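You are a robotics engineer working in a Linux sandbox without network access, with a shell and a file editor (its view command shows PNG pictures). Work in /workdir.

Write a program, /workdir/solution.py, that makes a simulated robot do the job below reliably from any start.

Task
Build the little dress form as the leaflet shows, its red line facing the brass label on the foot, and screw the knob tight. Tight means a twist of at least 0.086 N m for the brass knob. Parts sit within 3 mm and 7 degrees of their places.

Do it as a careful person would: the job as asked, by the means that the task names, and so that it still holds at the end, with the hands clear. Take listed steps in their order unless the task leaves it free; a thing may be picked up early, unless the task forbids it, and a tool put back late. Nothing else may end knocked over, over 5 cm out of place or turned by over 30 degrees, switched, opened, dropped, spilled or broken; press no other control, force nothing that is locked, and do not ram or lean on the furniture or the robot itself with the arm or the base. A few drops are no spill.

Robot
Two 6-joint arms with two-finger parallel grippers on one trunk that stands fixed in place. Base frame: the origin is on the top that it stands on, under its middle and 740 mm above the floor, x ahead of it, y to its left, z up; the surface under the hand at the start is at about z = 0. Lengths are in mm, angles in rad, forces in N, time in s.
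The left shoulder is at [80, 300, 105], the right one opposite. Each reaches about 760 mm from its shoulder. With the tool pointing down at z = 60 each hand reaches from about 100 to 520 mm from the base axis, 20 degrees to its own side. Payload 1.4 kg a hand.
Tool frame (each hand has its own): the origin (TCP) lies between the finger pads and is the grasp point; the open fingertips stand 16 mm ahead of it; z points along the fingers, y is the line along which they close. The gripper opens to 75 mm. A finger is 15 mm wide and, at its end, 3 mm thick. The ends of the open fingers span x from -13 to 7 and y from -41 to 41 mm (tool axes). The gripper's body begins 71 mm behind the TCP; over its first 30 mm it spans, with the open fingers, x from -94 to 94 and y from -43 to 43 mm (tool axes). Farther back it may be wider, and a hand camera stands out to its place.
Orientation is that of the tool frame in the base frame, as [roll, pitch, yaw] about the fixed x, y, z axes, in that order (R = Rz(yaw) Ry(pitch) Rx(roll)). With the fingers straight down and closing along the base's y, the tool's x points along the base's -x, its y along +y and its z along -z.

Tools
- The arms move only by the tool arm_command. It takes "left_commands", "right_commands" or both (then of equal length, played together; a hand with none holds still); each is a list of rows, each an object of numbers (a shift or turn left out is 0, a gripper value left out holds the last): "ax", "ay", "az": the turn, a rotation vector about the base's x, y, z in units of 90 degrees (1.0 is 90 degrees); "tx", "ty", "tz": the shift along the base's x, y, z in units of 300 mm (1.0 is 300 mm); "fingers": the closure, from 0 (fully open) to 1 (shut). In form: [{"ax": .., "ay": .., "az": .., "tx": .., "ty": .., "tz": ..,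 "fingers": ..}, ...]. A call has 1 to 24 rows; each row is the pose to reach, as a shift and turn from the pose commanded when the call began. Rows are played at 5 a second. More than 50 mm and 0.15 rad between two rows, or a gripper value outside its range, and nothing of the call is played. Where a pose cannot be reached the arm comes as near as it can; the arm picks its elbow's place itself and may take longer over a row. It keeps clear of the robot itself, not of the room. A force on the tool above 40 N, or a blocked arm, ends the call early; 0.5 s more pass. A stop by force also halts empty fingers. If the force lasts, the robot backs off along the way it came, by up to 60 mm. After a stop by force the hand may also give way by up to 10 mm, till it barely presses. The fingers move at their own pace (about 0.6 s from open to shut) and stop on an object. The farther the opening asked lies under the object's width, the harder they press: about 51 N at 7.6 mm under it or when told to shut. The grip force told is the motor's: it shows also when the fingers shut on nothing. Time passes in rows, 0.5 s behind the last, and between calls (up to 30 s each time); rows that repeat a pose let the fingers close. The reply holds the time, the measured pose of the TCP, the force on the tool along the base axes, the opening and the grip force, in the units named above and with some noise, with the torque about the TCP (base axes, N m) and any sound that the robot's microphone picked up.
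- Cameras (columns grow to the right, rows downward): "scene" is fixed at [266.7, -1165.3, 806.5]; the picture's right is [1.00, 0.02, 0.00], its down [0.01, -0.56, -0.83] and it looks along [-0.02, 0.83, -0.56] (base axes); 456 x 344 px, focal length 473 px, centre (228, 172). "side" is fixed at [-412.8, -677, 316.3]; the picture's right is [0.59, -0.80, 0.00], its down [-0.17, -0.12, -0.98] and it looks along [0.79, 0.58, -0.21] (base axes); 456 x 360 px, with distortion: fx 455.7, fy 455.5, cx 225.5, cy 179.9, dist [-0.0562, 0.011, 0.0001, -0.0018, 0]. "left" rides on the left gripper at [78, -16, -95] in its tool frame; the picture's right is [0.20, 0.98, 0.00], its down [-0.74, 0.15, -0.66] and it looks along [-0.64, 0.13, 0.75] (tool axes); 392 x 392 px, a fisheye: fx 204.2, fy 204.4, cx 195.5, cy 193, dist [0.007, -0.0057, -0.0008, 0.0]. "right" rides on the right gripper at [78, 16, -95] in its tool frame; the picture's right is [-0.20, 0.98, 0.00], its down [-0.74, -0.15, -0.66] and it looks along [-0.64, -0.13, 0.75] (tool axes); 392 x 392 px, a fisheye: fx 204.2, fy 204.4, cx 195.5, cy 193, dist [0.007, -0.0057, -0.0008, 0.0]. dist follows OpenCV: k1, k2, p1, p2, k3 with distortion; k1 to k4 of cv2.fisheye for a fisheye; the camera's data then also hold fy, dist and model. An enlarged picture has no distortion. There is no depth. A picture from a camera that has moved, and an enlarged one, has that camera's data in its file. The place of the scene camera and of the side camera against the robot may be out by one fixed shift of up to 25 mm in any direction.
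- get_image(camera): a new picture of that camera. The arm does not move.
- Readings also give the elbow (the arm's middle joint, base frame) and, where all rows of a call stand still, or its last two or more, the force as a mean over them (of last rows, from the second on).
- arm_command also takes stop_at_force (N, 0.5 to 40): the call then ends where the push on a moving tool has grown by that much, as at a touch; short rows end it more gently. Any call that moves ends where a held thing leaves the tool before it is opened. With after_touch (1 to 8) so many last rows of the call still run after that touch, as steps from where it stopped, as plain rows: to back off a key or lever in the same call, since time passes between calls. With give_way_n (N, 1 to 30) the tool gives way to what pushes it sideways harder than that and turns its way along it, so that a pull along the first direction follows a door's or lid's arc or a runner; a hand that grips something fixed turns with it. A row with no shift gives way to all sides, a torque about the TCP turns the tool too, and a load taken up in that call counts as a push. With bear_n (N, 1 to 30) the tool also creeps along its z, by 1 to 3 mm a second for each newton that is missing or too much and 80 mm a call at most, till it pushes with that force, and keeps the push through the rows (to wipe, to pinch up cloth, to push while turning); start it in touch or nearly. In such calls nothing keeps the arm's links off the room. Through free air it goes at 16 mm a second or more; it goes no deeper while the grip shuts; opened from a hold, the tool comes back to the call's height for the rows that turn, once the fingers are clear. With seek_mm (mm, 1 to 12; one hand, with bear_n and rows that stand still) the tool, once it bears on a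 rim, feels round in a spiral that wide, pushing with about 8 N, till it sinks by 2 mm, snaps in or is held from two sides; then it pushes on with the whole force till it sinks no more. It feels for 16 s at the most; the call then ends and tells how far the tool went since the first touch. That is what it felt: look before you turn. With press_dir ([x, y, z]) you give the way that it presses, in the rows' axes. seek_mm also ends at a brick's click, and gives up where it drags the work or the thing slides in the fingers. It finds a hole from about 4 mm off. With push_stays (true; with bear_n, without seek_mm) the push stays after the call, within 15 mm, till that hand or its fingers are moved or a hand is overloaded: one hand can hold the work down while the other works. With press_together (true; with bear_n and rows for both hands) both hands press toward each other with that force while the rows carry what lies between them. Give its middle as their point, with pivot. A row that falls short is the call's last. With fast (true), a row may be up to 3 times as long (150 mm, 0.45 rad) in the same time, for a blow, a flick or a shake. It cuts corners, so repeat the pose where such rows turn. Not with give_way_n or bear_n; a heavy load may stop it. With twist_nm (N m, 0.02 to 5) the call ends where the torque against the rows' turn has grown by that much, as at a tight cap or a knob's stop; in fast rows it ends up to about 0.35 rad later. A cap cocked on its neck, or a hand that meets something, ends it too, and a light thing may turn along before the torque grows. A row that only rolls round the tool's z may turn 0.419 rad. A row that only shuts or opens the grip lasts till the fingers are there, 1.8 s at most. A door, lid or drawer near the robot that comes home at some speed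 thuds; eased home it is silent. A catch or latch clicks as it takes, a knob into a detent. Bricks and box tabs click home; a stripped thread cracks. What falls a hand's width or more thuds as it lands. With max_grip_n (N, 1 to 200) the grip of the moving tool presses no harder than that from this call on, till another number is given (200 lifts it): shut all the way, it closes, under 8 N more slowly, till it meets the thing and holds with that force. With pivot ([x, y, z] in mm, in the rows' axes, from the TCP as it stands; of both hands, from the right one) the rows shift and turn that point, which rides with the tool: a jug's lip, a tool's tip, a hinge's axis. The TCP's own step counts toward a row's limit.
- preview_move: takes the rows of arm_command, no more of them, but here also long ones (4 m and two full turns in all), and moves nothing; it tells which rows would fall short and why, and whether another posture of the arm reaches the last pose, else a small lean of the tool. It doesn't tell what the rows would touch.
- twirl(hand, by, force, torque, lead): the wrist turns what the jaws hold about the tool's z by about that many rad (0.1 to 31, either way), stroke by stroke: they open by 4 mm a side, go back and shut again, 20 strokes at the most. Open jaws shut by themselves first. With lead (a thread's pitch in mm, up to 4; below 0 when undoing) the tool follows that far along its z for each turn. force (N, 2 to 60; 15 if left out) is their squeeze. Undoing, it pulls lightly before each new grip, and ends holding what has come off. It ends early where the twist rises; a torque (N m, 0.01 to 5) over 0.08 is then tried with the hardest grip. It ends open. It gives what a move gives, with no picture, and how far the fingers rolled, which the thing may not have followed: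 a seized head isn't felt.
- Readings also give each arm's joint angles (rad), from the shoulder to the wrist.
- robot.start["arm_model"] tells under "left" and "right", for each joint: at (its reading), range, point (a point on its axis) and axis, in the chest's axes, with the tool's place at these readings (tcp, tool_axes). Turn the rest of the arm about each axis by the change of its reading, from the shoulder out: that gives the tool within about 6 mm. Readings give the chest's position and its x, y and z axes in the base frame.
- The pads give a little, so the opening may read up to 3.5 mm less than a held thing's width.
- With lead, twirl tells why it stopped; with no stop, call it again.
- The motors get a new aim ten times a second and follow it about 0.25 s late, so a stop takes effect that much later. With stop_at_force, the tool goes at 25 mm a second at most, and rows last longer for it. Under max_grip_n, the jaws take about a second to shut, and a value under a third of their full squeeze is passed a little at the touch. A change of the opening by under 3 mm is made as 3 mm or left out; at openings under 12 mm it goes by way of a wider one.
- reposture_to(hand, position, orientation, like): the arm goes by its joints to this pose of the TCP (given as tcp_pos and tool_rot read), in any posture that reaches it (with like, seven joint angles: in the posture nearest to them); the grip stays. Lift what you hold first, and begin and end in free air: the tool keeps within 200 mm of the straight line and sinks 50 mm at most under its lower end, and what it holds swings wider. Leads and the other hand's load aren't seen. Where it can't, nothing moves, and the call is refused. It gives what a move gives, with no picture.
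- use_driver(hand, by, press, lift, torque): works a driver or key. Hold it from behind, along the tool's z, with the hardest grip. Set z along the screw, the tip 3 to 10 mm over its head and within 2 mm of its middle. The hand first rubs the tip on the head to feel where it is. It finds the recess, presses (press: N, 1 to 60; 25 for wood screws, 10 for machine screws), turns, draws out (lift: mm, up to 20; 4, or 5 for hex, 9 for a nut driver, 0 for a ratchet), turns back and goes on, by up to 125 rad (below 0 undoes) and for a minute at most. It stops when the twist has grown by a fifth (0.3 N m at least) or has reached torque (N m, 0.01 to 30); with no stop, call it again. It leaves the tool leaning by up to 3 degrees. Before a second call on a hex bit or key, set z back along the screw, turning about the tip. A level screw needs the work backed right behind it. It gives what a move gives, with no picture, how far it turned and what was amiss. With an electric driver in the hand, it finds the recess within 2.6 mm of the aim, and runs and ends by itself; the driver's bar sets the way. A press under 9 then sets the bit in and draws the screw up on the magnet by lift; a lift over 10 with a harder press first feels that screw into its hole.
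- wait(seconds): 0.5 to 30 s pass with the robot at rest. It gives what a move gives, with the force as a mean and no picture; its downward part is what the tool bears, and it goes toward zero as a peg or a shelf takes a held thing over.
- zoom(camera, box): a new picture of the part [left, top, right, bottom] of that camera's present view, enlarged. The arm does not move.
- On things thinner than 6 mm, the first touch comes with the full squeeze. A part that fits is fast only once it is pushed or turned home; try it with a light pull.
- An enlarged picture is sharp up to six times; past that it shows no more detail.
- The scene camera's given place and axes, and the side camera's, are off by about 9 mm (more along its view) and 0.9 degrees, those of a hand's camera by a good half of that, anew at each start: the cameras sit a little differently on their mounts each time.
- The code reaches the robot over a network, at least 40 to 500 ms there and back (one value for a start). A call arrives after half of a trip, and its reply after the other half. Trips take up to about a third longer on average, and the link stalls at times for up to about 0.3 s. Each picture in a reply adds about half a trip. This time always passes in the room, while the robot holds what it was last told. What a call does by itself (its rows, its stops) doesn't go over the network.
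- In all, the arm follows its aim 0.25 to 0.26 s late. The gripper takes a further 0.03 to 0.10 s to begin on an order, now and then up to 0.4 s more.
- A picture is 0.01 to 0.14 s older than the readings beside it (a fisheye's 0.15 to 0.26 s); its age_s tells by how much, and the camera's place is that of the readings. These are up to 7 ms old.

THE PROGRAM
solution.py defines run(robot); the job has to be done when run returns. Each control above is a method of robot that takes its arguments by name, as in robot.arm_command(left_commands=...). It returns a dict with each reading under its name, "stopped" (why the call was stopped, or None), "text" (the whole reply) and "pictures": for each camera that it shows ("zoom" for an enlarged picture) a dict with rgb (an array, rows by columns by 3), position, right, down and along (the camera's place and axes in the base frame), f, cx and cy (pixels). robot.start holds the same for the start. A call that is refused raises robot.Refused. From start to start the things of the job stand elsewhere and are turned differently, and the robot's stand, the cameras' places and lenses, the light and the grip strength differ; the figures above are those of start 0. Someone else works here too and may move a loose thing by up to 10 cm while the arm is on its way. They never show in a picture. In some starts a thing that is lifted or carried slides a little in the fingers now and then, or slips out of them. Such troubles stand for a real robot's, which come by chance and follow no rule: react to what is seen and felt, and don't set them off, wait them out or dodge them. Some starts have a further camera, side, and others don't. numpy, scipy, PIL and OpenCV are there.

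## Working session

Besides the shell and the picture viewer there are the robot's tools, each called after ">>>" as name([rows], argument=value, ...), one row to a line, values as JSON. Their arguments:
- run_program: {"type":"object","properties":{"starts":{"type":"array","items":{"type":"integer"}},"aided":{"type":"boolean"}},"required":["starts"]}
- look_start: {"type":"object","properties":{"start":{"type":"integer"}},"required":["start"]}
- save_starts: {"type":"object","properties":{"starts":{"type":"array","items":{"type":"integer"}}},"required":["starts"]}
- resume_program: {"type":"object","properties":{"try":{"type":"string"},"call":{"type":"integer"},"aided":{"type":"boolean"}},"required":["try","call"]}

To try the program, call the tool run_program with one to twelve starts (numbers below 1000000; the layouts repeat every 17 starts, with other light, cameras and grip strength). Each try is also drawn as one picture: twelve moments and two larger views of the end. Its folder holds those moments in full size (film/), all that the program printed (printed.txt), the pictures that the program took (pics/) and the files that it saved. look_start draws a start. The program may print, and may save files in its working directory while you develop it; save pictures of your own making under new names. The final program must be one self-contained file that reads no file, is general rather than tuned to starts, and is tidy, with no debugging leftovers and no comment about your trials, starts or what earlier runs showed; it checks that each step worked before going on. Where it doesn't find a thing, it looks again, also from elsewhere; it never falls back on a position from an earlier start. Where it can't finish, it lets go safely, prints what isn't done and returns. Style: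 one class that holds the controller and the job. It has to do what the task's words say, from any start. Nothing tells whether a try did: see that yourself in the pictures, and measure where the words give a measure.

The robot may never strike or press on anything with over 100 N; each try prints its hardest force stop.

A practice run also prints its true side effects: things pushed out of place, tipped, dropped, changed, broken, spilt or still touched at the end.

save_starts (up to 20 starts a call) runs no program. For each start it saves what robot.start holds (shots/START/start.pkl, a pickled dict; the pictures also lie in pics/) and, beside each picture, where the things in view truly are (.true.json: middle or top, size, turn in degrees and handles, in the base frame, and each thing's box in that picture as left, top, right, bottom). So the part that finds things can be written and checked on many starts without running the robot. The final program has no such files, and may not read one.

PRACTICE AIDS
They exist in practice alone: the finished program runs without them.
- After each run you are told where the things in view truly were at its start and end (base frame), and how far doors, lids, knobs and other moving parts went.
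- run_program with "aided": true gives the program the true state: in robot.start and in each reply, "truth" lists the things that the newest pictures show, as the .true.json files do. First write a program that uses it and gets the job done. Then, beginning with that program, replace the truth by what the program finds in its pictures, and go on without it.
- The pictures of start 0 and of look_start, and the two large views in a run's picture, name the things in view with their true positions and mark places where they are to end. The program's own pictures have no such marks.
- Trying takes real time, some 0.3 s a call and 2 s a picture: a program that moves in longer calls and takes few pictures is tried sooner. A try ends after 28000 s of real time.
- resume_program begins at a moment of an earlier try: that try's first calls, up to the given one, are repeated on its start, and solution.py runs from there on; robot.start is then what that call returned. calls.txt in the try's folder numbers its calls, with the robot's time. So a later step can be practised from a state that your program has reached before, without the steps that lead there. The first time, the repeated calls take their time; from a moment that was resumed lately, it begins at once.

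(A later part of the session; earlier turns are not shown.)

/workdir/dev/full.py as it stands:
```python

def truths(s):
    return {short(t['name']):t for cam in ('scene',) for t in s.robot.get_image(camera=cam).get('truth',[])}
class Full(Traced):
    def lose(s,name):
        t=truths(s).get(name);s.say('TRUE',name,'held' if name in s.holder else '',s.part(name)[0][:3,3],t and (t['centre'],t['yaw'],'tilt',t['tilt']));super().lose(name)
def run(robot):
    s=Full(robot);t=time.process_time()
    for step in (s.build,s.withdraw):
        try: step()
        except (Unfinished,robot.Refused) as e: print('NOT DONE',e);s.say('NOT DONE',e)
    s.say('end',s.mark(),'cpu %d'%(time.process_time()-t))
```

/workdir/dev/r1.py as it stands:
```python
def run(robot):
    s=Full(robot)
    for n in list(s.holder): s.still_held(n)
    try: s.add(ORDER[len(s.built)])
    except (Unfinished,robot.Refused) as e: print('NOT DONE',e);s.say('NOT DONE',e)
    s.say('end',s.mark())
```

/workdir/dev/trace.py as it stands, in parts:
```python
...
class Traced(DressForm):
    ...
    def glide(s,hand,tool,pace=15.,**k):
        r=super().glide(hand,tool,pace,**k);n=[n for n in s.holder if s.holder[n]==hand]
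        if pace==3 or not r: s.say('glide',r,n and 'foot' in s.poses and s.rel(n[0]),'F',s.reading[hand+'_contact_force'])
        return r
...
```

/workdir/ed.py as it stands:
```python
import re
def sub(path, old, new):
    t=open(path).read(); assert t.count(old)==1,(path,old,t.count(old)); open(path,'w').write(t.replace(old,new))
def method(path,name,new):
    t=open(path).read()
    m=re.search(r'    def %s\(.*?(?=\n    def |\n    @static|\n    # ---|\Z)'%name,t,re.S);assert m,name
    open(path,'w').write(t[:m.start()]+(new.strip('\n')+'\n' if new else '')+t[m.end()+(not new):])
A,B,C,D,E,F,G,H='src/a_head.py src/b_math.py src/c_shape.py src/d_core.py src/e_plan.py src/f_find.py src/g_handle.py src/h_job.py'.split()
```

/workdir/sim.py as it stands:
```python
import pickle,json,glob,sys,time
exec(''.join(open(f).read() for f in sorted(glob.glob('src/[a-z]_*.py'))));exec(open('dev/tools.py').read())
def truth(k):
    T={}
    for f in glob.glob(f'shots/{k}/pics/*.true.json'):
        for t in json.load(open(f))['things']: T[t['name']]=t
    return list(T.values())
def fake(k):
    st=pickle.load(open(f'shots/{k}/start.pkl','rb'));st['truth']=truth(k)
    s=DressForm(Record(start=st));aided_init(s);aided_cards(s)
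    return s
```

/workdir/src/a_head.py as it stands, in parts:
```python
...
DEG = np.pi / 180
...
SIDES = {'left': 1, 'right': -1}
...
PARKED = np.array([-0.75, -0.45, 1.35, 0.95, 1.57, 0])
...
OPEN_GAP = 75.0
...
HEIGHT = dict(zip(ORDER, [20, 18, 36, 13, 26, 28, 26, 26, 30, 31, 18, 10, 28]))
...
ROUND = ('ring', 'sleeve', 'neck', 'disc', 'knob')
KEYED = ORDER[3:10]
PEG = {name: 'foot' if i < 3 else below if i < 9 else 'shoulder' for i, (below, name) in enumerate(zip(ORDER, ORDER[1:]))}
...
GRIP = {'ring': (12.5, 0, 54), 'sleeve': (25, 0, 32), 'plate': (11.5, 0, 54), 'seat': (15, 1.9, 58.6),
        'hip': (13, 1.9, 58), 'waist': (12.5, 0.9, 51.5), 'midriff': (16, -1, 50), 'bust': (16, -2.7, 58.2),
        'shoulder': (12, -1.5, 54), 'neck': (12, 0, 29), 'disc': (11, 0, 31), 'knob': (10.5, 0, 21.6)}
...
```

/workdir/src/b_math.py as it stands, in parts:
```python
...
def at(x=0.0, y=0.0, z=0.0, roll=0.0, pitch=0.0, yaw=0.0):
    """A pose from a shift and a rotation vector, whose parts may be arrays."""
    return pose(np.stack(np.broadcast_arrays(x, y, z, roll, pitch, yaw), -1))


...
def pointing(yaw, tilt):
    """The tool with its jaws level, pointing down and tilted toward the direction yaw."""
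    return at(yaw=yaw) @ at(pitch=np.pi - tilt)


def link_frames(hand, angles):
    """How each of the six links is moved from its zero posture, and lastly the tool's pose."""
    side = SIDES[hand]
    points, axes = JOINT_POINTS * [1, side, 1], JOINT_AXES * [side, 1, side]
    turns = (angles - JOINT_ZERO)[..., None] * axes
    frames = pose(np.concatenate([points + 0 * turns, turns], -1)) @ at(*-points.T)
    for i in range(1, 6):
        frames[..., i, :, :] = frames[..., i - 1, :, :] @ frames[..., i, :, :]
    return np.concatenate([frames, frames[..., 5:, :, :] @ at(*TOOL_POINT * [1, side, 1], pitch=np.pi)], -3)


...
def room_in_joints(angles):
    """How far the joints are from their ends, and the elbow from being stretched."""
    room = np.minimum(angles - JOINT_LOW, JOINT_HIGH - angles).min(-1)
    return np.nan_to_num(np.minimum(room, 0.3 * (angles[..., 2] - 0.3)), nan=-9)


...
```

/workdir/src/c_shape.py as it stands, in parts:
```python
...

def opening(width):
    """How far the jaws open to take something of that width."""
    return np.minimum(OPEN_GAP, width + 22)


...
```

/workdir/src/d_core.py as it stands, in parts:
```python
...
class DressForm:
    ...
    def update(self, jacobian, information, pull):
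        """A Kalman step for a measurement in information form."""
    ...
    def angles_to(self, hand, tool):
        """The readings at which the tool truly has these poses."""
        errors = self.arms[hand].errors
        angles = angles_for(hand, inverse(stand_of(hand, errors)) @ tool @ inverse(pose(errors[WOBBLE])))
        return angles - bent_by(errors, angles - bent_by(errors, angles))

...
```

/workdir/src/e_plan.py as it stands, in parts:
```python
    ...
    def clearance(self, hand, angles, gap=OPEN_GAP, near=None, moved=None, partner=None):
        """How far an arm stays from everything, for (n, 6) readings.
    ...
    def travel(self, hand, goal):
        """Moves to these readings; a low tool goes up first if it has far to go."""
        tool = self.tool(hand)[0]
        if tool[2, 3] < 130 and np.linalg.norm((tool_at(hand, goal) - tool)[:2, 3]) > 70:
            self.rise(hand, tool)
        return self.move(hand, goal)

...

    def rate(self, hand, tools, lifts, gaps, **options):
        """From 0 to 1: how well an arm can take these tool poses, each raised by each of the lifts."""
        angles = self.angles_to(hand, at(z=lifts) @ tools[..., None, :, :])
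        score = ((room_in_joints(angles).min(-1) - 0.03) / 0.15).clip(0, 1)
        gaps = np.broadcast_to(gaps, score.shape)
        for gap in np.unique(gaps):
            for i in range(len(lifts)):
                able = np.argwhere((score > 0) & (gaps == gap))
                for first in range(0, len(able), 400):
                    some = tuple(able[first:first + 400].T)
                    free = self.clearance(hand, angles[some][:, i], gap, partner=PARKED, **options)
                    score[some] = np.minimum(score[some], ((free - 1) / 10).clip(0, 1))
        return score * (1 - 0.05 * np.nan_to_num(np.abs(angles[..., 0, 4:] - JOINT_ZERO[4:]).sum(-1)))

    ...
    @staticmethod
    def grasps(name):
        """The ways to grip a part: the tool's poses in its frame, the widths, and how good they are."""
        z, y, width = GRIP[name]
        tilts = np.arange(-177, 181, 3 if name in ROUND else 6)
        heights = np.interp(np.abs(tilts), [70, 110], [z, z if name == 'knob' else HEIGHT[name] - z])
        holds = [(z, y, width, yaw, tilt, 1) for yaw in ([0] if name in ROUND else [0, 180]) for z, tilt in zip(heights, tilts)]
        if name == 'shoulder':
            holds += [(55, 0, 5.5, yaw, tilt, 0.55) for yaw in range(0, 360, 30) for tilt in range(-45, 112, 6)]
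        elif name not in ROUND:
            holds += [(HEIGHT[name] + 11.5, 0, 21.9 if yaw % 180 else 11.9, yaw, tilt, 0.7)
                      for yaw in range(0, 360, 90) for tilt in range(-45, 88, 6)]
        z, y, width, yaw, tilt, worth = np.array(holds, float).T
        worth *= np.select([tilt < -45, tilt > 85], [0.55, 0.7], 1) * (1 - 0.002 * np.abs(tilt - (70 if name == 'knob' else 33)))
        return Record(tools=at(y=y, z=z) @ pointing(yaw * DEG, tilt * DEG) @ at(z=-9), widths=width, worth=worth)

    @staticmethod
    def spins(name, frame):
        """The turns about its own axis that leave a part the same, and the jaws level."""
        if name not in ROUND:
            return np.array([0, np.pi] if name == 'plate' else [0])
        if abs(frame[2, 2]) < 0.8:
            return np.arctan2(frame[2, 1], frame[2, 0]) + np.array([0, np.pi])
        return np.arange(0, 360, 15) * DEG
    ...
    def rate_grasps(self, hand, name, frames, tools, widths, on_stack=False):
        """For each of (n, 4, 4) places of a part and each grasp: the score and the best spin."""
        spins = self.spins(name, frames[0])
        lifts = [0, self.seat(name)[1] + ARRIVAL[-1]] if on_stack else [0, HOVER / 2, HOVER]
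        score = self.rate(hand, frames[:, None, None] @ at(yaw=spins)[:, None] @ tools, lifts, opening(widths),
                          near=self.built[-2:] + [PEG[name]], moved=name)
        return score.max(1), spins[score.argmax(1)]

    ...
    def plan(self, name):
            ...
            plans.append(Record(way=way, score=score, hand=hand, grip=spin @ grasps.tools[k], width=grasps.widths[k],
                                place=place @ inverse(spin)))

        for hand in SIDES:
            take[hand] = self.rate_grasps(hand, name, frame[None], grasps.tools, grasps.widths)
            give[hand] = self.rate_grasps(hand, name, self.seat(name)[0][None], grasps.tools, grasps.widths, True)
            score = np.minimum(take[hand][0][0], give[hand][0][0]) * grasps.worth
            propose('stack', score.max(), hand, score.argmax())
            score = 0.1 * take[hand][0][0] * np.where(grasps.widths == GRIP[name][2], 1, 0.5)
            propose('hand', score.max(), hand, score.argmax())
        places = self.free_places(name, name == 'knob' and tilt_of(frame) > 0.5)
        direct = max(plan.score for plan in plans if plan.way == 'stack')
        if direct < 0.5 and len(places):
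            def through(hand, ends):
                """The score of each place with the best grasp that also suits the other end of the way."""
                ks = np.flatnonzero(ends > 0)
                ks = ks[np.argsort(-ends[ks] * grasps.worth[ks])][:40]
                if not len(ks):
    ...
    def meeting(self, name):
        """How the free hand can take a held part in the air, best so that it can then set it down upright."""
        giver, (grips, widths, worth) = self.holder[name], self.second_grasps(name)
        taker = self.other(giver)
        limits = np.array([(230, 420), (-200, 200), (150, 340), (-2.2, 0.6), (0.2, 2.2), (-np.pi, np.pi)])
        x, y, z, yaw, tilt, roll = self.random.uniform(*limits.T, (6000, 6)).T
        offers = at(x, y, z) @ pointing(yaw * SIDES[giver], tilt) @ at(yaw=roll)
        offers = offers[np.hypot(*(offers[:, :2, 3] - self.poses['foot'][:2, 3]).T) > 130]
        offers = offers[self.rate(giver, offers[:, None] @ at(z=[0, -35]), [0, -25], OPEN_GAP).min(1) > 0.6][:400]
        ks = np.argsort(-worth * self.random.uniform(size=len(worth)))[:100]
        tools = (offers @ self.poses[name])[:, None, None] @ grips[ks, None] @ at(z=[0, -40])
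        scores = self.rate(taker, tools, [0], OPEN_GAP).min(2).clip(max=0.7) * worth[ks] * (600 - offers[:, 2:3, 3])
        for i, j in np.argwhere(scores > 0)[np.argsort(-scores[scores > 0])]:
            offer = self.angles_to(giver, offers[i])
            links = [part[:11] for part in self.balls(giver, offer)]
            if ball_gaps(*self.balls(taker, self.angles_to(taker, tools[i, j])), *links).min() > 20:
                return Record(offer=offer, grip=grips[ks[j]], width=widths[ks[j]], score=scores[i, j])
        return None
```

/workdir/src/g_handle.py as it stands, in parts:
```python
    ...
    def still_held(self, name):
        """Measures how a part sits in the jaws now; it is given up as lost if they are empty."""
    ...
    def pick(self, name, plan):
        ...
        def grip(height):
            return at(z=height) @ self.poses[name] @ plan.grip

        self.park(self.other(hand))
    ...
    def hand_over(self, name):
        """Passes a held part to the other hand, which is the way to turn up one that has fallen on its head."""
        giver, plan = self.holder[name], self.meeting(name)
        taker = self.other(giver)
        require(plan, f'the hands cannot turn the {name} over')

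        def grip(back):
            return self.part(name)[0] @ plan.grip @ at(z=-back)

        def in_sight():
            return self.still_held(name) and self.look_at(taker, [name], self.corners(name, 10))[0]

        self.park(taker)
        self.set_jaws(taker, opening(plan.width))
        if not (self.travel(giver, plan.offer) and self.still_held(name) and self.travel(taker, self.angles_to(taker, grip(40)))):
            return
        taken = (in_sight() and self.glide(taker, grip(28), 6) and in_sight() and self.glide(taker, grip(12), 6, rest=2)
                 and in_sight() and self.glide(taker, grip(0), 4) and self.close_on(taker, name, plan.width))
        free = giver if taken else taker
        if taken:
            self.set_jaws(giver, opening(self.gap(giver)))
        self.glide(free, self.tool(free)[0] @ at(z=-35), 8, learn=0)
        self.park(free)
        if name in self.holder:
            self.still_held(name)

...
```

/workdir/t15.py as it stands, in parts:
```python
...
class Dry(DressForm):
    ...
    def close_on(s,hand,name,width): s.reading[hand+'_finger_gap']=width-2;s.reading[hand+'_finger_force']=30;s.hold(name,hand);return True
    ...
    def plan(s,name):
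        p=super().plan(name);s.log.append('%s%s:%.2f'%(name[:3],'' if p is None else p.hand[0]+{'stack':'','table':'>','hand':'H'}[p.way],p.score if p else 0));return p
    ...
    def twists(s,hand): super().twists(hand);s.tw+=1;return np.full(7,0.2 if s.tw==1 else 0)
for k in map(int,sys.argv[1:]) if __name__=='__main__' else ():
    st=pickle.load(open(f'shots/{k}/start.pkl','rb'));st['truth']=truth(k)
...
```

```bash
cd /workdir; awk '$1>=1127 && $1<=1200' runs/045_start28/log.txt | grep -v arrive | cut -c1-130 | head -14; echo; awk '$1>=714 && $1<=800' runs/045_start33/log.txt | grep -v arrive| cut -c1-130 | head -14; echo;  awk '$1>=1331 && $1<=1560' runs/045_start33/log.txt | grep -v arrive| cut -c1-130 | head -44; ./lg 45 40 'plan hip'; tail -32 runs/045_start40/log.txt | grep -v arrive | cut -c1-130
```

```text
  1127  front shoulder 1 sq 0.91 d 174 [] [] [0.01 0.01 0.01 0.01 0.  ] [15 15 15 15 15]
  1127 plan shoulder #756 [182.73 -72.12  -0.01] right tilt 33 w 54 score 0.69 table [300. 150.]
  1127 pick shoulder #756
  1148  gap 51.9 26.2
  1150  STOPPED stopped in row 4 (right hand): the held thing left the tool; the commanded pose is now the measured one
  1150  glide False [  64.38 -147.69 -185.3     1.13   -0.8  -178.62] F [1.0, 0.3, 1.4]
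  1150  TRUE shoulder held [180.95 -73.64  37.41] ([182.0, -74.0, 36.0], 92.0, 'tilt', 0)
  1150  lose shoulder #771
  1153  still_held FAILED shoulder
  1153 pick FAILED shoulder
  1158 examine shoulder #776
  1162  front shoulder 1 sq 0.91 d 189 [] [] [0.02 0.01 0.01 0.01 0.01] [15 15 15 15 15]
  1162 plan shoulder #778 [182.14 -68.45   0.01] right tilt 33 w 54 score 0.69 table [300. 150.]
  1162 pick shoulder #778

   714  front waist -1 sq 0.99 d 149 [] [] [0.53 0.56] [11 11]
   714 plan waist #448 [ 292.1  -163.96   26.98] right tilt 69 w 22 score 0.58 stack False
   714 pick waist #448
   739  gap 0.0 45.9
   742 pick FAILED waist
   742 plan waist #463 [ 294.09 -158.96   27.25] right tilt 69 w 22 score 0.58 stack False
   742 pick waist #463
   760  gap 0.0 29.1
   764 pick FAILED waist
   764 plan waist #476 [ 297.85 -144.88   27.35] right tilt 69 w 22 score 0.58 stack False
   764 pick waist #476
   781  gap 21.0 27.3
   782 put_on waist #489
   798  watch True [ 1.29  0.21 36.89  0.11  0.19  0.28] F [-1.9, -1.8, -0.7]

  1331  front shoulder 1 sq 0.98 d 156 [] [] [0.02 0.01 0.   0.   0.  ] [15 15 15 15 15]
  1331 plan shoulder #800 [ 276.36 -165.47   28.43] right tilt 105 w 6 score 0.05 hand False
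  1331 pick shoulder #800
  1354  gap 4.5 27.0
  1356  TRUE shoulder held [ 275.73 -166.8    66.04] ([266.0, -127.0, 13.0], -166.0, 'tilt', 111)
  1356  lose shoulder #815
  1358  still_held FAILED shoulder
  1358 pick FAILED shoulder
  1364 examine shoulder #821
  1369  front shoulder 1 sq 0.92 d 150 [] [] [0.01 0.  ] [15 15]
  1369 plan shoulder #823 [ 276.01 -152.95   28.59] right tilt 105 w 6 score 0.05 hand False
  1369 pick shoulder #823
  1374  move FAILED right
  1388  gap 4.5 33.6
  1389  STOPPED stopped in row 4 (right hand): the held thing left the tool; the commanded pose is now the measured one
  1390  glide False [-106.96 -404.73 -156.66   13.57 -139.67  -96.16] F [-0.7, 0.2, -0.3]
  1390  TRUE shoulder held [ 274.95 -153.66   65.96] ([266.0, -113.0, 13.0], -164.0, 'tilt', 111)
  1390  lose shoulder #837
  1393  still_held FAILED shoulder
  1393 pick FAILED shoulder
  1398 examine shoulder #841
  1404  front shoulder 1 sq 0.99 d 150 [] [] [0.02 0.01 0.01 0.01 0.01] [15 15 15 15 15]
  1404 plan shoulder #843 [ 275.14 -138.03   28.12] right tilt 111 w 6 score 0.05 hand False
  1404 pick shoulder #843
  1426  gap 4.3 31.1
  1428 hand_over shoulder #857
  1428  meeting score 68 w 54 tilt 165 at [ 391.73 -125.04  153.92]
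  1438  route FAILED left
  1438  move FAILED left
  1438 put_aside shoulder #862
  1438  hand_over shoulder #862
  1438   meeting score 66 w 54 tilt 165 at [ 296.46 -114.55  156.29]
  1446   route FAILED left
  1446   move FAILED left
  1446 put_aside shoulder #865
  1446  hand_over shoulder #865
  1446   meeting score 66 w 54 tilt 165 at [352.12 -61.9  150.55]
  1473   gap 52.5 28.1
  1481 put_aside shoulder #884
  1483  hand_over shoulder #885
  1483   meeting score 2833 w 6 tilt 39 at [ 281.95 -144.11  178.71]
  1511   gap 4.5 30.2
  1523 put_aside shoulder #907
  1525  set_down shoulder #908
   800 plan hip #483 [423.56 -17.46  -0.02] right tilt 33 w 58 score 0.89 stack False
   888 plan hip #527 [555.78 -15.11  28.17] None None None
   806  move FAILED right
        p140 r hip 0.95 wais 0.97 midr 0.86
        p141 r hip 0.96
        p142 r hip 0.93
   823  gap 56.4 27.7
       p143 r hip 0.95
   831 DROP hip [381.54 -19.81 127.09] 63
   833 TRUE hip held [394.34 -29.29 109.75] ([531.0, -3.0, 28.0], -141.0, 'tilt', 95)
   833 lose hip #503
       p144 r shou 1.00 foot 0.82 !wais 0.28 neck 0.97 knob 0.97
       p145 r !wais 0.32
   844 TRUE waist  [576.31  48.33   0.02] ([567.0, 45.0, 18.0], 161.0, 'tilt', 0)
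   844 lose waist #509
       p146 r <wais 567,180 q0.07 t0>
       p147 l seat 0.79 !hip 0.21
       p148 l seat 0.72 !hip 0.36
   858 seated False False
       p149 l foot 1.00 neck 0.99 disc 1.00 knob 0.97
       p150 l <hip 516,54 q0.33 t0L> <wais 534,63 q0.72 t0> <wais 507,54 q0.19 t0>
       p151 l <hip 513,-12 q0.93 t89L>
       p152 l hip 0.76 neck 0.98
       p153 l <wais 564,66 q0.90 t0>
   874 examine hip #523
        p154 r hip 0.95
   888  front hip 1 sq 0.97 d 164 [] [] [0.   0.01] [15 15]
   888 plan hip #527 [555.78 -15.11  28.17] None None None
   888 NOT DONE neither hand can bring the hip to the stack
   888 end #527 cpu 63
```

View /workdir/runs/045_start40/film.png

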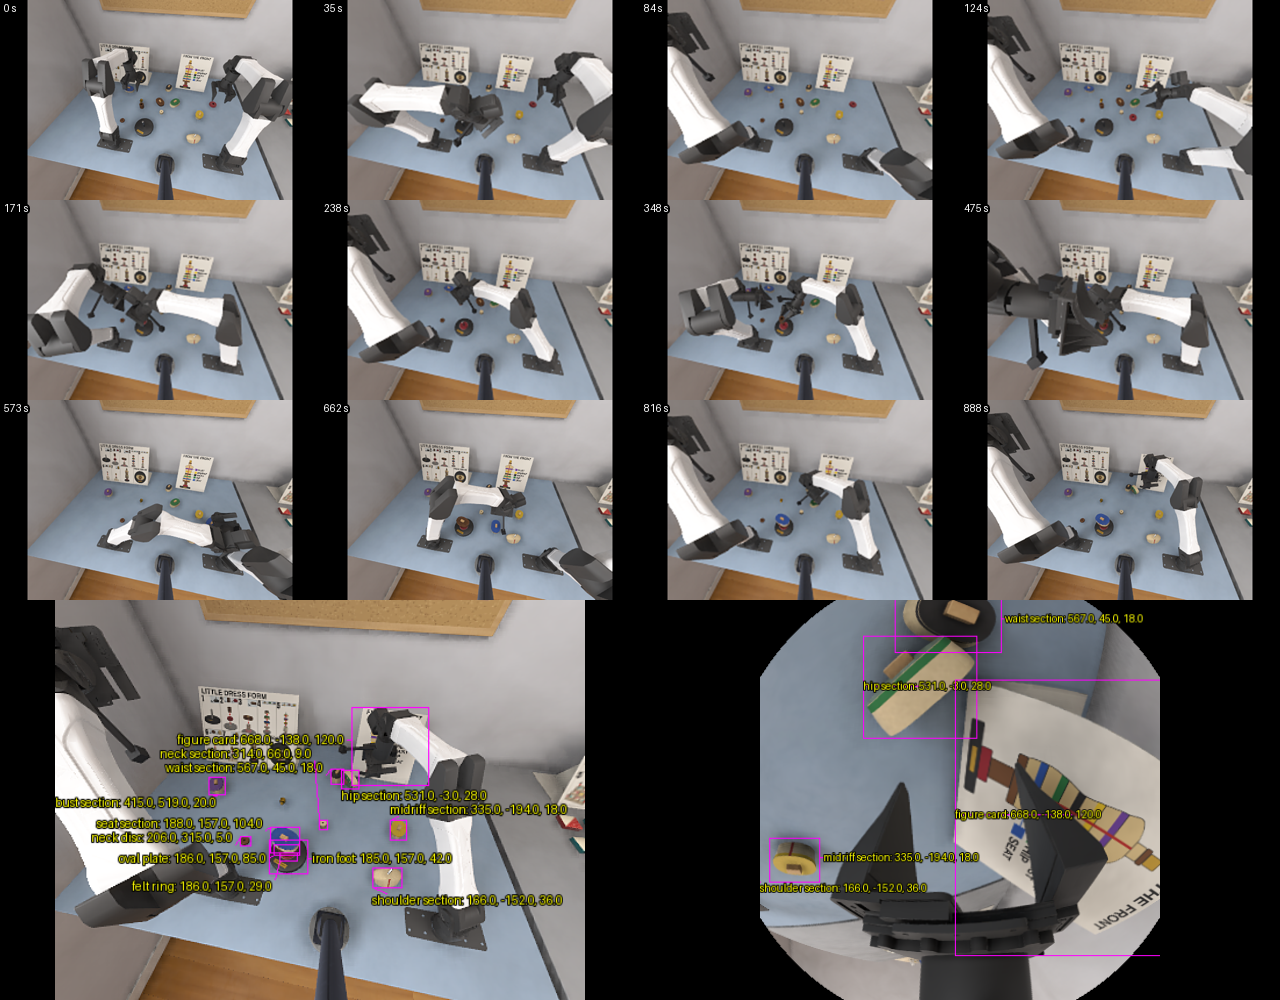

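```bash
cd /workdir; cat > /tmp/p4.py <<'EOF'
from ed import *
method(E,'grasps','''
    def grasps(name):
        """The ways to grip a part: the tool's poses in its frame, the widths, and how good they are for placing it."""
        z, y, width = GRIP[name]
        tilts = np.arange(-177, 181, 3 if name in ROUND else 6)
        heights = np.interp(np.abs(tilts), [70, 110], [z, z if name == 'knob' else HEIGHT[name] - z])
        holds = [(z, y, width, yaw, tilt, 1) for yaw in ([0] if name in ROUND else [0, 180]) for z, tilt in zip(heights, tilts)]
        if name == 'shoulder':
            holds += [(55, 0, 5.5, yaw, tilt, 0.55) for yaw in range(0, 360, 30) for tilt in range(-45, 112, 6)]
        elif name in KEYED:
            holds += [(HEIGHT[name] + 11.5, 0, 21.9 if yaw % 180 else 11.9, yaw, tilt, 0.7)
                      for yaw in range(0, 360, 90) for tilt in range(-45, 88, 6)]
        z, y, widths, yaw, tilt, worth = np.array(holds, float).T
        worth *= np.select([tilt < -45, tilt > 85], [0.55, 0.7], 1) * (1 - 0.002 * np.abs(tilt - (70 if name == 'knob' else 33)))
        tools = at(y=y, z=z) @ pointing(yaw * DEG, tilt * DEG)
        if name in KEYED:  # by top and underside, beside the tenon: for one that lies on its side
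            x, y, turn, roll = np.reshape(np.meshgrid([-20, 20], [-8, 8], np.arange(0, 121, 15) * DEG, [-1, 1]), (4, -1))
            yaw = np.arctan2(-y * np.sin(turn), -x * 0.4 * np.cos(turn))
            flat = at(x, y, HEIGHT[name] / 2) @ pointing(yaw, 90 * DEG) @ at(yaw=roll * 90 * DEG)
            tools, widths, worth = np.vstack([tools, flat]), np.r_[widths, 0 * x + HEIGHT[name]], np.r_[worth, 0 * x]
        return Record(tools=tools @ at(z=-9), widths=widths, worth=worth)
''')
sub(E,"""            score = 0.1 * take[hand][0][0] * np.where(grasps.widths == GRIP[name][2], 1, 0.5)
""","""            score = 0.1 * take[hand][0][0] * np.where(np.isin(grasps.widths, [GRIP[name][2], HEIGHT[name]]), 1, 0.3)
""")
sub(E,"""    def rate(self, hand, tools, lifts, gaps, **options):
        \"\"\"From 0 to 1: how well an arm can take these tool poses, each raised by each of the lifts.\"\"\"
        angles = self.angles_to(hand, at(z=lifts) @ tools[..., None, :, :])
""","""    def rate(self, hand, tools, lifts, gaps, axially=False, **options):
        \"\"\"From 0 to 1: how well an arm can take these tool poses, each withdrawn by each of the lifts.\"\"\"
        angles = self.angles_to(hand, withdrawn(tools[..., None, :, :], np.array(lifts), axially))
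""")
sub(B,"""def link_frames(""",'''def withdrawn(tool, way, axially):
    """A tool's pose moved straight up, or else back along its fingers."""
    return tool @ at(z=-way) if axially else at(z=way) @ tool


def link_frames(''')
sub(C,"""def opening(""",'''def on_edge(name, frame):
    """Whether a section lies on its side, so that its rim may overhang the fingers' way from above."""
    return name in KEYED and abs(frame[2, 2]) < 0.7


def opening(''')
sub(E,"""                          near=self.built[-2:] + [PEG[name]], moved=name)""","""                          on_edge(name, frames[0]), near=self.built[-2:] + [PEG[name]], moved=name)""")
sub(G,"""            return at(z=height) @ self.poses[name] @ plan.grip
""","""            return withdrawn(self.poses[name] @ plan.grip, height, on_edge(name, self.poses[name]))
""")
sub(E,"""        offers = offers[self.rate(giver, offers[:, None] @ at(z=[0, -35]), [0, -25], OPEN_GAP).min(1) > 0.6][:400]
""","""        offers = offers[self.rate(giver, offers, [-15, 0, 35], OPEN_GAP, True) > 0.6][:400]
""")
sub(E,"""        tools = (offers @ self.poses[name])[:, None, None] @ grips[ks, None] @ at(z=[0, -40])
        scores = self.rate(taker, tools, [0], OPEN_GAP).min(2).clip(max=0.7) * worth[ks] * (600 - offers[:, 2:3, 3])
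""","""        tools = (offers @ self.poses[name])[:, None] @ grips[ks]
        scores = self.rate(taker, tools, [0, 70], OPEN_GAP, True).clip(max=0.7) * worth[ks] * (600 - offers[:, 2:3, 3])
""")
sub(E,"self.angles_to(taker, tools[i, j])), *links).min() > 20","self.angles_to(taker, tools[i, j])), *links) > 20")
sub(G,"""        if not (self.travel(giver, plan.offer) and self.still_held(name) and self.travel(taker, self.angles_to(taker, grip(40)))):
            return
        taken = (in_sight() and self.glide(taker, grip(28), 6) and in_sight() and self.glide(taker, grip(12), 6, rest=2)
                 and in_sight() and self.glide(taker, grip(0), 4) and self.close_on(taker, name, plan.width))
""","""        if not (self.travel(giver, plan.offer) and self.still_held(name)
                and self.travel(taker, self.angles_to(taker, grip(70)))):
            return
        taken = (all(in_sight() and self.glide(taker, grip(back), pace, rest=2) for back, pace in ((32, 12), (12, 6), (0, 4)))
                 and self.close_on(taker, name, plan.width))
""")
EOF
PYTHONPATH=. python /tmp/p4.py
cat > st.py <<'EOF'
import zlib
exec(open('t15.py').read().replace("if __name__=='__main__'","if 0"))
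def load(run,k,call,cls=None):
    st=pickle.load(open(f'shots/{k%17}/start.pkl','rb'))
    s=(cls or Dry)(Record(start=st));c,d=pickle.loads(zlib.decompress(open('runs/%03d_start%d/state%d.pkl'%(run,k,call),'rb').read()));s.__dict__.update(d)
    s.calls=s.pics=s.strokes=s.tw=0;s.log=[];return s
EOF
cat > /tmp/q.py <<'EOF'
exec(open('st.py').read())
s=load(45,40,527);print(s.poses['hip'],s.cards)
g=s.grasps('hip')
for h in SIDES:
    T=s.poses['hip']@g.tools;q=s.angles_to(h,T);ok=room_in_joints(q)>.03
    print(h,ok.sum(),[(w,(ok&(g.widths==w)).sum()) for w in np.unique(g.widths)])
    for w in np.unique(g.widths):
        m=ok&(g.widths==w)
        if m.any(): print(w,s.clearance(h,q[m],opening(w),near=[],moved='hip',partner=PARKED).max())
p=s.plan('hip');print(p and (p.way,p.score,p.width,p.hand))
EOF
python /tmp/q.py; python t18.py 1 | grep -E ' (90|110) ' | cut -c1-200; python t18.py 2 | grep -E ' (90|110) ' | cut -c1-200
```

```text
[[ -0.77  -0.09  -0.63 555.78]
 [ -0.64   0.05   0.77 -15.11]
 [ -0.04   0.99  -0.1   28.17]
 [  0.     0.     0.     1.  ]] [(np.int64(592), np.int64(-261), np.int64(-174)), (np.int64(595), np.int64(-177), np.int64(-90)), (np.int64(595), np.int64(-93), np.int64(-9)), (np.int64(571), np.int64(237), np.int64(324)), (np.int64(568), np.int64(321), np.int64(408)), (np.int64(565), np.int64(405), np.int64(492)), (np.int64(562), np.int64(489), np.int64(576)), (np.int64(562), np.int64(573), np.int64(660)), (np.int64(565), np.int64(657), np.int64(744))]
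left 46 [(np.float64(11.9), np.int64(8)), (np.float64(21.9), np.int64(8)), (np.float64(28.0), np.int64(3)), (np.float64(58.0), np.int64(27))]
11.9 -37.12923979087462
21.9 -2.298508808012031
28.0 -1.635276684894265
58.0 -31.887898630199388
right 38 [(np.float64(11.9), np.int64(7)), (np.float64(21.9), np.int64(0)), (np.float64(28.0), np.int64(6)), (np.float64(58.0), np.int64(25))]
11.9 -39.59008279320041
28.0 35.34562466301246
58.0 -23.383434965803648
('hand', np.float64(0.09909277434916292), np.float64(28.0), 'right')
5 bust 90 [ 413. -154.] 39 4s busrH:0.10 meet[2169 w58 t39 z202 1s] down busr>:0.69 down busl:0.95 ON
12 waist 90 [206. 329.] 6 0s wail:0.63 ON
6 shoulder 110 [329. 177.] 38 3s shorH:0.09 meet[2824 w54 t27 z151 1s] down shol>:0.69 down shor:0.92 ON
7 disc 90 [374. 214.] 6 0s disl:0.89 ON
3 sleeve 90 [319. 276.] 6 0s slel:0.76 ON
15 ring 90 [ 419. -202.] 6 0s rinr:0.17 ON
6 bust 90 [315. 136.] 18 0s busr>:0.45 down busr:0.94 ON
16 waist 90 [460. 126.] 18 0s wail>:0.45 down wail:0.98 ON
10 shoulder 110 [326. 306.] 25 2s sholH:0.10 meet[2821 w6 t33 z154 1s] down shor:0.52 ON
8 disc 90 [ 306. -127.] 6 0s disr:0.60 ON
16 sleeve 90 [278.  16.] 6 0s sler:0.86 ON
16 ring 90 [ 304. -138.] 33 2s rinrH:0.10 meet[281 w54 t174 z158 1s] meet[2788 w54 t30 z164 1s] down rinl:0.99 ON
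```

```bash
cd /workdir; ./mkr 45 40 527 dev/tools.py dev/trace.py dev/full.py dev/r1.py
```

```text
(no output)
```

>>> resume_program(try="045_start40", call=527, aided=true)

```text
start 40: the program ran to its end; ended at 1044 s after 91 calls; force stops 0; side effects: none; picture: runs/046_start40/film.png
truly, at the start (base frame, mm): iron foot middle [185.0, 157.0, 42.0], turned -109.0 degrees; felt ring middle [450.0, -308.0, 9.0], turned 133.0 degrees; turned sleeve middle [338.0, 217.0, 18.0], turned -93.0 degrees; oval plate middle [404.0, 91.0, 11.0], turned 40.0 degrees; seat section middle [486.0, 369.0, 18.0], turned 82.0 degrees; hip section middle [411.0, -23.0, 19.0], turned 135.0 degrees; waist section middle [564.0, 42.0, 18.0], turned 160.0 degrees; midriff section middle [333.0, -195.0, 18.0], turned 159.0 degrees; bust section middle [415.0, 519.0, 20.0], turned -153.0 degrees; shoulder section middle [166.0, -152.0, 36.0], turned -78.0 degrees; neck section middle [314.0, 66.0, 9.0], turned -23.0 degrees; neck disc middle [206.0, 315.0, 5.0], turned 23.0 degrees; brass knob middle [385.0, 236.0, 11.0], turned 5.0 degrees; leaflet middle [661.0, 441.0, 133.0], turned -90.0 degrees; figure card middle [668.0, -138.0, 120.0], turned -93.0 degrees
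truly, at the end (base frame, mm): iron foot middle [185.0, 157.0, 42.0], turned -109.0 degrees; felt ring middle [186.0, 157.0, 29.0], turned 23.0 degrees; turned sleeve middle [186.0, 158.0, 56.0], turned 163.0 degrees; oval plate middle [186.0, 157.0, 85.0], turned -109.0 degrees; seat section middle [188.0, 157.0, 104.0], turned -110.0 degrees; hip section middle [188.0, 157.0, 131.0], turned -110.0 degrees; waist section middle [567.0, 46.0, 18.0], turned 161.0 degrees; midriff section middle [335.0, -194.0, 18.0], turned 160.0 degrees; bust section middle [415.0, 519.0, 20.0], turned -153.0 degrees; shoulder section middle [166.0, -152.0, 36.0], turned -78.0 degrees; neck section middle [314.0, 66.0, 9.0], turned -23.0 degrees; neck disc middle [206.0, 315.0, 5.0], turned 23.0 degrees; brass knob middle [385.0, 236.0, 11.0], turned 5.0 degrees; figure card middle [668.0, -138.0, 120.0], turned -93.0 degrees
```

```bash
cd /workdir; W=110 ./lg 46 40 | grep -v arrive | head -40;  ./mkr 45 33 800 dev/tools.py dev/trace.py dev/full.py dev/r1.py
```

```text
   888 plan hip #527 [555.78 -15.11  28.17] right tilt 90 w 28 score 0.10 hand False
   888 pick hip #527
   891  move FAILED right
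   909  gap 27.6 27.6
   910 hand_over hip #540
   910  meeting score 1912 w 58 tilt 33 at [ 277.   -182.29  149.63]
   938  gap 56.2 27.3
   946 put_aside hip #560
   949  set_down hip #561
   949   move FAILED left
   965   press (4, 2)  7.2 [ 161.03  200.86 -111.07   -0.27   -0.95  138.78] F [-1.1, -2.3, 3.3]
   970 plan hip #571 [330. -60.   0.] left tilt 27 w 58 score 0.52 stack False
   970 pick hip #571
   974  move FAILED left
   974  move FAILED left
   975  move FAILED left
   975  move FAILED left
   994  gap 56.2 27.3
   996 put_on hip #586
   996  move FAILED left
   996  move FAILED left
  1016  watch True [ 0.26 -0.55 31.05 -1.12  0.25  0.18] F [-0.5, 0.2, 0.3]
  1022  press (2, 2)  3.1 [-0.34 -0.38 14.07  0.31 -0.15 -0.06] F [0.3, -0.9, 0.3]
  1029  press (2, 2)  1.9 [ 0.22  0.33 13.93 -0.1  -0.09 -0.04] F [0.5, 0.0, 0.5]
  1034  press (2, 2)  2.7 [-0.28 -0.34 13.77 -0.02 -0.09 -0.06] F [0.9, -1.2, 0.0]
  1034  watch True [ 0.08 -0.47 13.82  0.29 -0.09 -0.06] F [0.9, -1.2, 0.0]
  1037  press (3, 2)  3.8 [-0.1   0.04 10.    0.28 -0.17 -0.06] F [2.3, -0.6, 1.2]
  1038  glide True [-0.41  0.14  1.99 -0.6   0.08  0.06] F [1.0, 1.2, 0.4]
  1039  press (2, 3)  2.0 [-0.32  0.35 -0.02 -0.54  0.1   0.03] F [0.0, 0.6, 2.6]
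  1041  glide False [] F [0.6, 2.0, 0.8]
  1041  glide False [] F [0.6, 2.0, 0.8]
  1044  seated True [-0.33 -0.5   0.08  0.17 -0.04 -0.51]
  1044 end #618
```

>>> resume_program(try="045_start33", call=800, aided=true)

```text
start 33: the program ran to its end; ended at 1510 s after 105 calls; force stops 0; side effects: none; picture: runs/047_start33/film.png
truly, at the start (base frame, mm): iron foot middle [377.0, 244.0, 42.0], turned 0.0 degrees; felt ring middle [473.0, -82.0, 9.0], turned -11.0 degrees; turned sleeve middle [431.0, 485.0, 18.0], turned 114.0 degrees; oval plate middle [416.0, -207.0, 11.0], turned -91.0 degrees; seat section middle [218.0, 269.0, 18.0], turned 9.0 degrees; hip section middle [342.0, 98.0, 19.0], turned -167.0 degrees; waist section middle [455.0, 38.0, 18.0], turned 56.0 degrees; midriff section middle [163.0, -89.0, 18.0], turned -19.0 degrees; bust section middle [502.0, 241.0, 20.0], turned 127.0 degrees; shoulder section middle [209.0, 123.0, 36.0], turned -169.0 degrees; neck section middle [532.0, 121.0, 9.0], turned 60.0 degrees; neck disc middle [324.0, 365.0, 5.0], turned -75.0 degrees; brass knob middle [386.0, -70.0, 11.0], turned -138.0 degrees; leaflet middle [663.0, 401.0, 133.0], turned -89.0 degrees; figure card middle [650.0, -97.0, 120.0], turned -97.0 degrees
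truly, at the end (base frame, mm): iron foot middle [377.0, 244.0, 42.0], turned 0.0 degrees; felt ring middle [378.0, 243.0, 29.0], turned 24.0 degrees; turned sleeve middle [378.0, 244.0, 56.0], turned 55.0 degrees; oval plate middle [377.0, 243.0, 85.0], turned 0.0 degrees; seat section middle [378.0, 246.0, 104.0], turned 0.0 degrees; hip section middle [378.0, 246.0, 131.0], turned 1.0 degrees; waist section middle [378.0, 245.0, 158.0], turned 1.0 degrees; midriff section middle [378.0, 243.0, 184.0], turned 1.0 degrees; bust section middle [378.0, 241.0, 212.0], turned 1.0 degrees; shoulder section middle [378.0, 242.0, 258.0], turned 0.0 degrees; neck section middle [532.0, 121.0, 9.0], turned 60.0 degrees; neck disc middle [324.0, 365.0, 5.0], turned -75.0 degrees; brass knob middle [386.0, -70.0, 11.0], turned -138.0 degrees; leaflet middle [663.0, 401.0, 133.0], turned -89.0 degrees; figure card middle [650.0, -97.0, 120.0], turned -97.0 degrees
```

```bash
cd /workdir; W=110 ./lg 47 33 | grep -v arrive | head -40
```

```text
  1331 plan shoulder #800 [ 276.36 -165.47   28.43] right tilt 90 w 31 score 0.10 hand False
  1331 pick shoulder #800
  1337  move FAILED right
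  1350  gap 30.2 28.0
  1352  TRUE shoulder held [ 276.67 -165.5    66.54] ([255.0, -151.0, 13.0], 174.0, 'tilt', 111)
  1352  lose shoulder #814
  1355  still_held FAILED shoulder
  1355 pick FAILED shoulder
  1356 move FAILED right
  1361 examine shoulder #820
  1361  move FAILED right
  1367  front shoulder 1 sq 0.93 d 153 [] [] [0.01 0.  ] [15 15]
  1367 plan shoulder #823 [ 251.26 -177.21   28.59] left tilt 90 w 31 score 0.09 hand False
  1367 pick shoulder #823
  1394  gap 28.6 27.4
  1396 hand_over shoulder #838
  1396  meeting score 2824 w 6 tilt 27 at [237.12   7.08 157.29]
  1426  gap 4.5 30.7
  1438 put_aside shoulder #861
  1441  set_down shoulder #862
  1441   move FAILED right
  1451   press (4, 2)  3.9 [ -53.53 -219.28 -222.39    0.03   -0.01   30.93] F [0.5, 1.9, 2.1]
  1455 plan shoulder #871 [330.  30.   0.] left tilt 33 w 54 score 0.90 stack False
  1455 pick shoulder #871
  1455  move FAILED right
  1480  gap 52.8 28.2
  1481 put_on shoulder #885
  1497  watch True [-1.53  0.31 33.2   0.18  0.35 -0.44] F [0.8, -0.7, 0.7]
  1501  press (2, 2)  4.6 [ 0.13 -0.26 12.39 -0.04  0.2   0.03] F [2.3, 0.1, 1.6]
  1501  watch True [ 0.43 -0.37 12.05 -0.04 -0.04 -0.09] F [2.3, 0.1, 1.6]
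  1503  press (3, 2)  7.4 [ 0.49 -0.12  4.61 -0.05 -0.1  -0.  ] F [0.5, -0.8, 1.4]
  1504  press (2, 3)  4.3 [ 0.15 -0.13  0.33 -0.11 -0.26 -0.03] F [1.7, -0.8, 0.7]
  1509  seated True [-0.13 -0.37  0.22 -0.14 -0.1  -0.05]
  1509 end #905
```

```bash
cd /workdir; ls runs/045_start28 | grep -v -E '^p[0-9]|^state'; ./mk dev/tools.py dev/trace.py dev/full.py; df -h . | tail -1; du -sh runs
```

```text
calls.txt
film
film.png
log.txt
pics
printed.txt
solution.py
views.pkl
/dev/vda        252G   13G   70G  15% /
11G	runs
```

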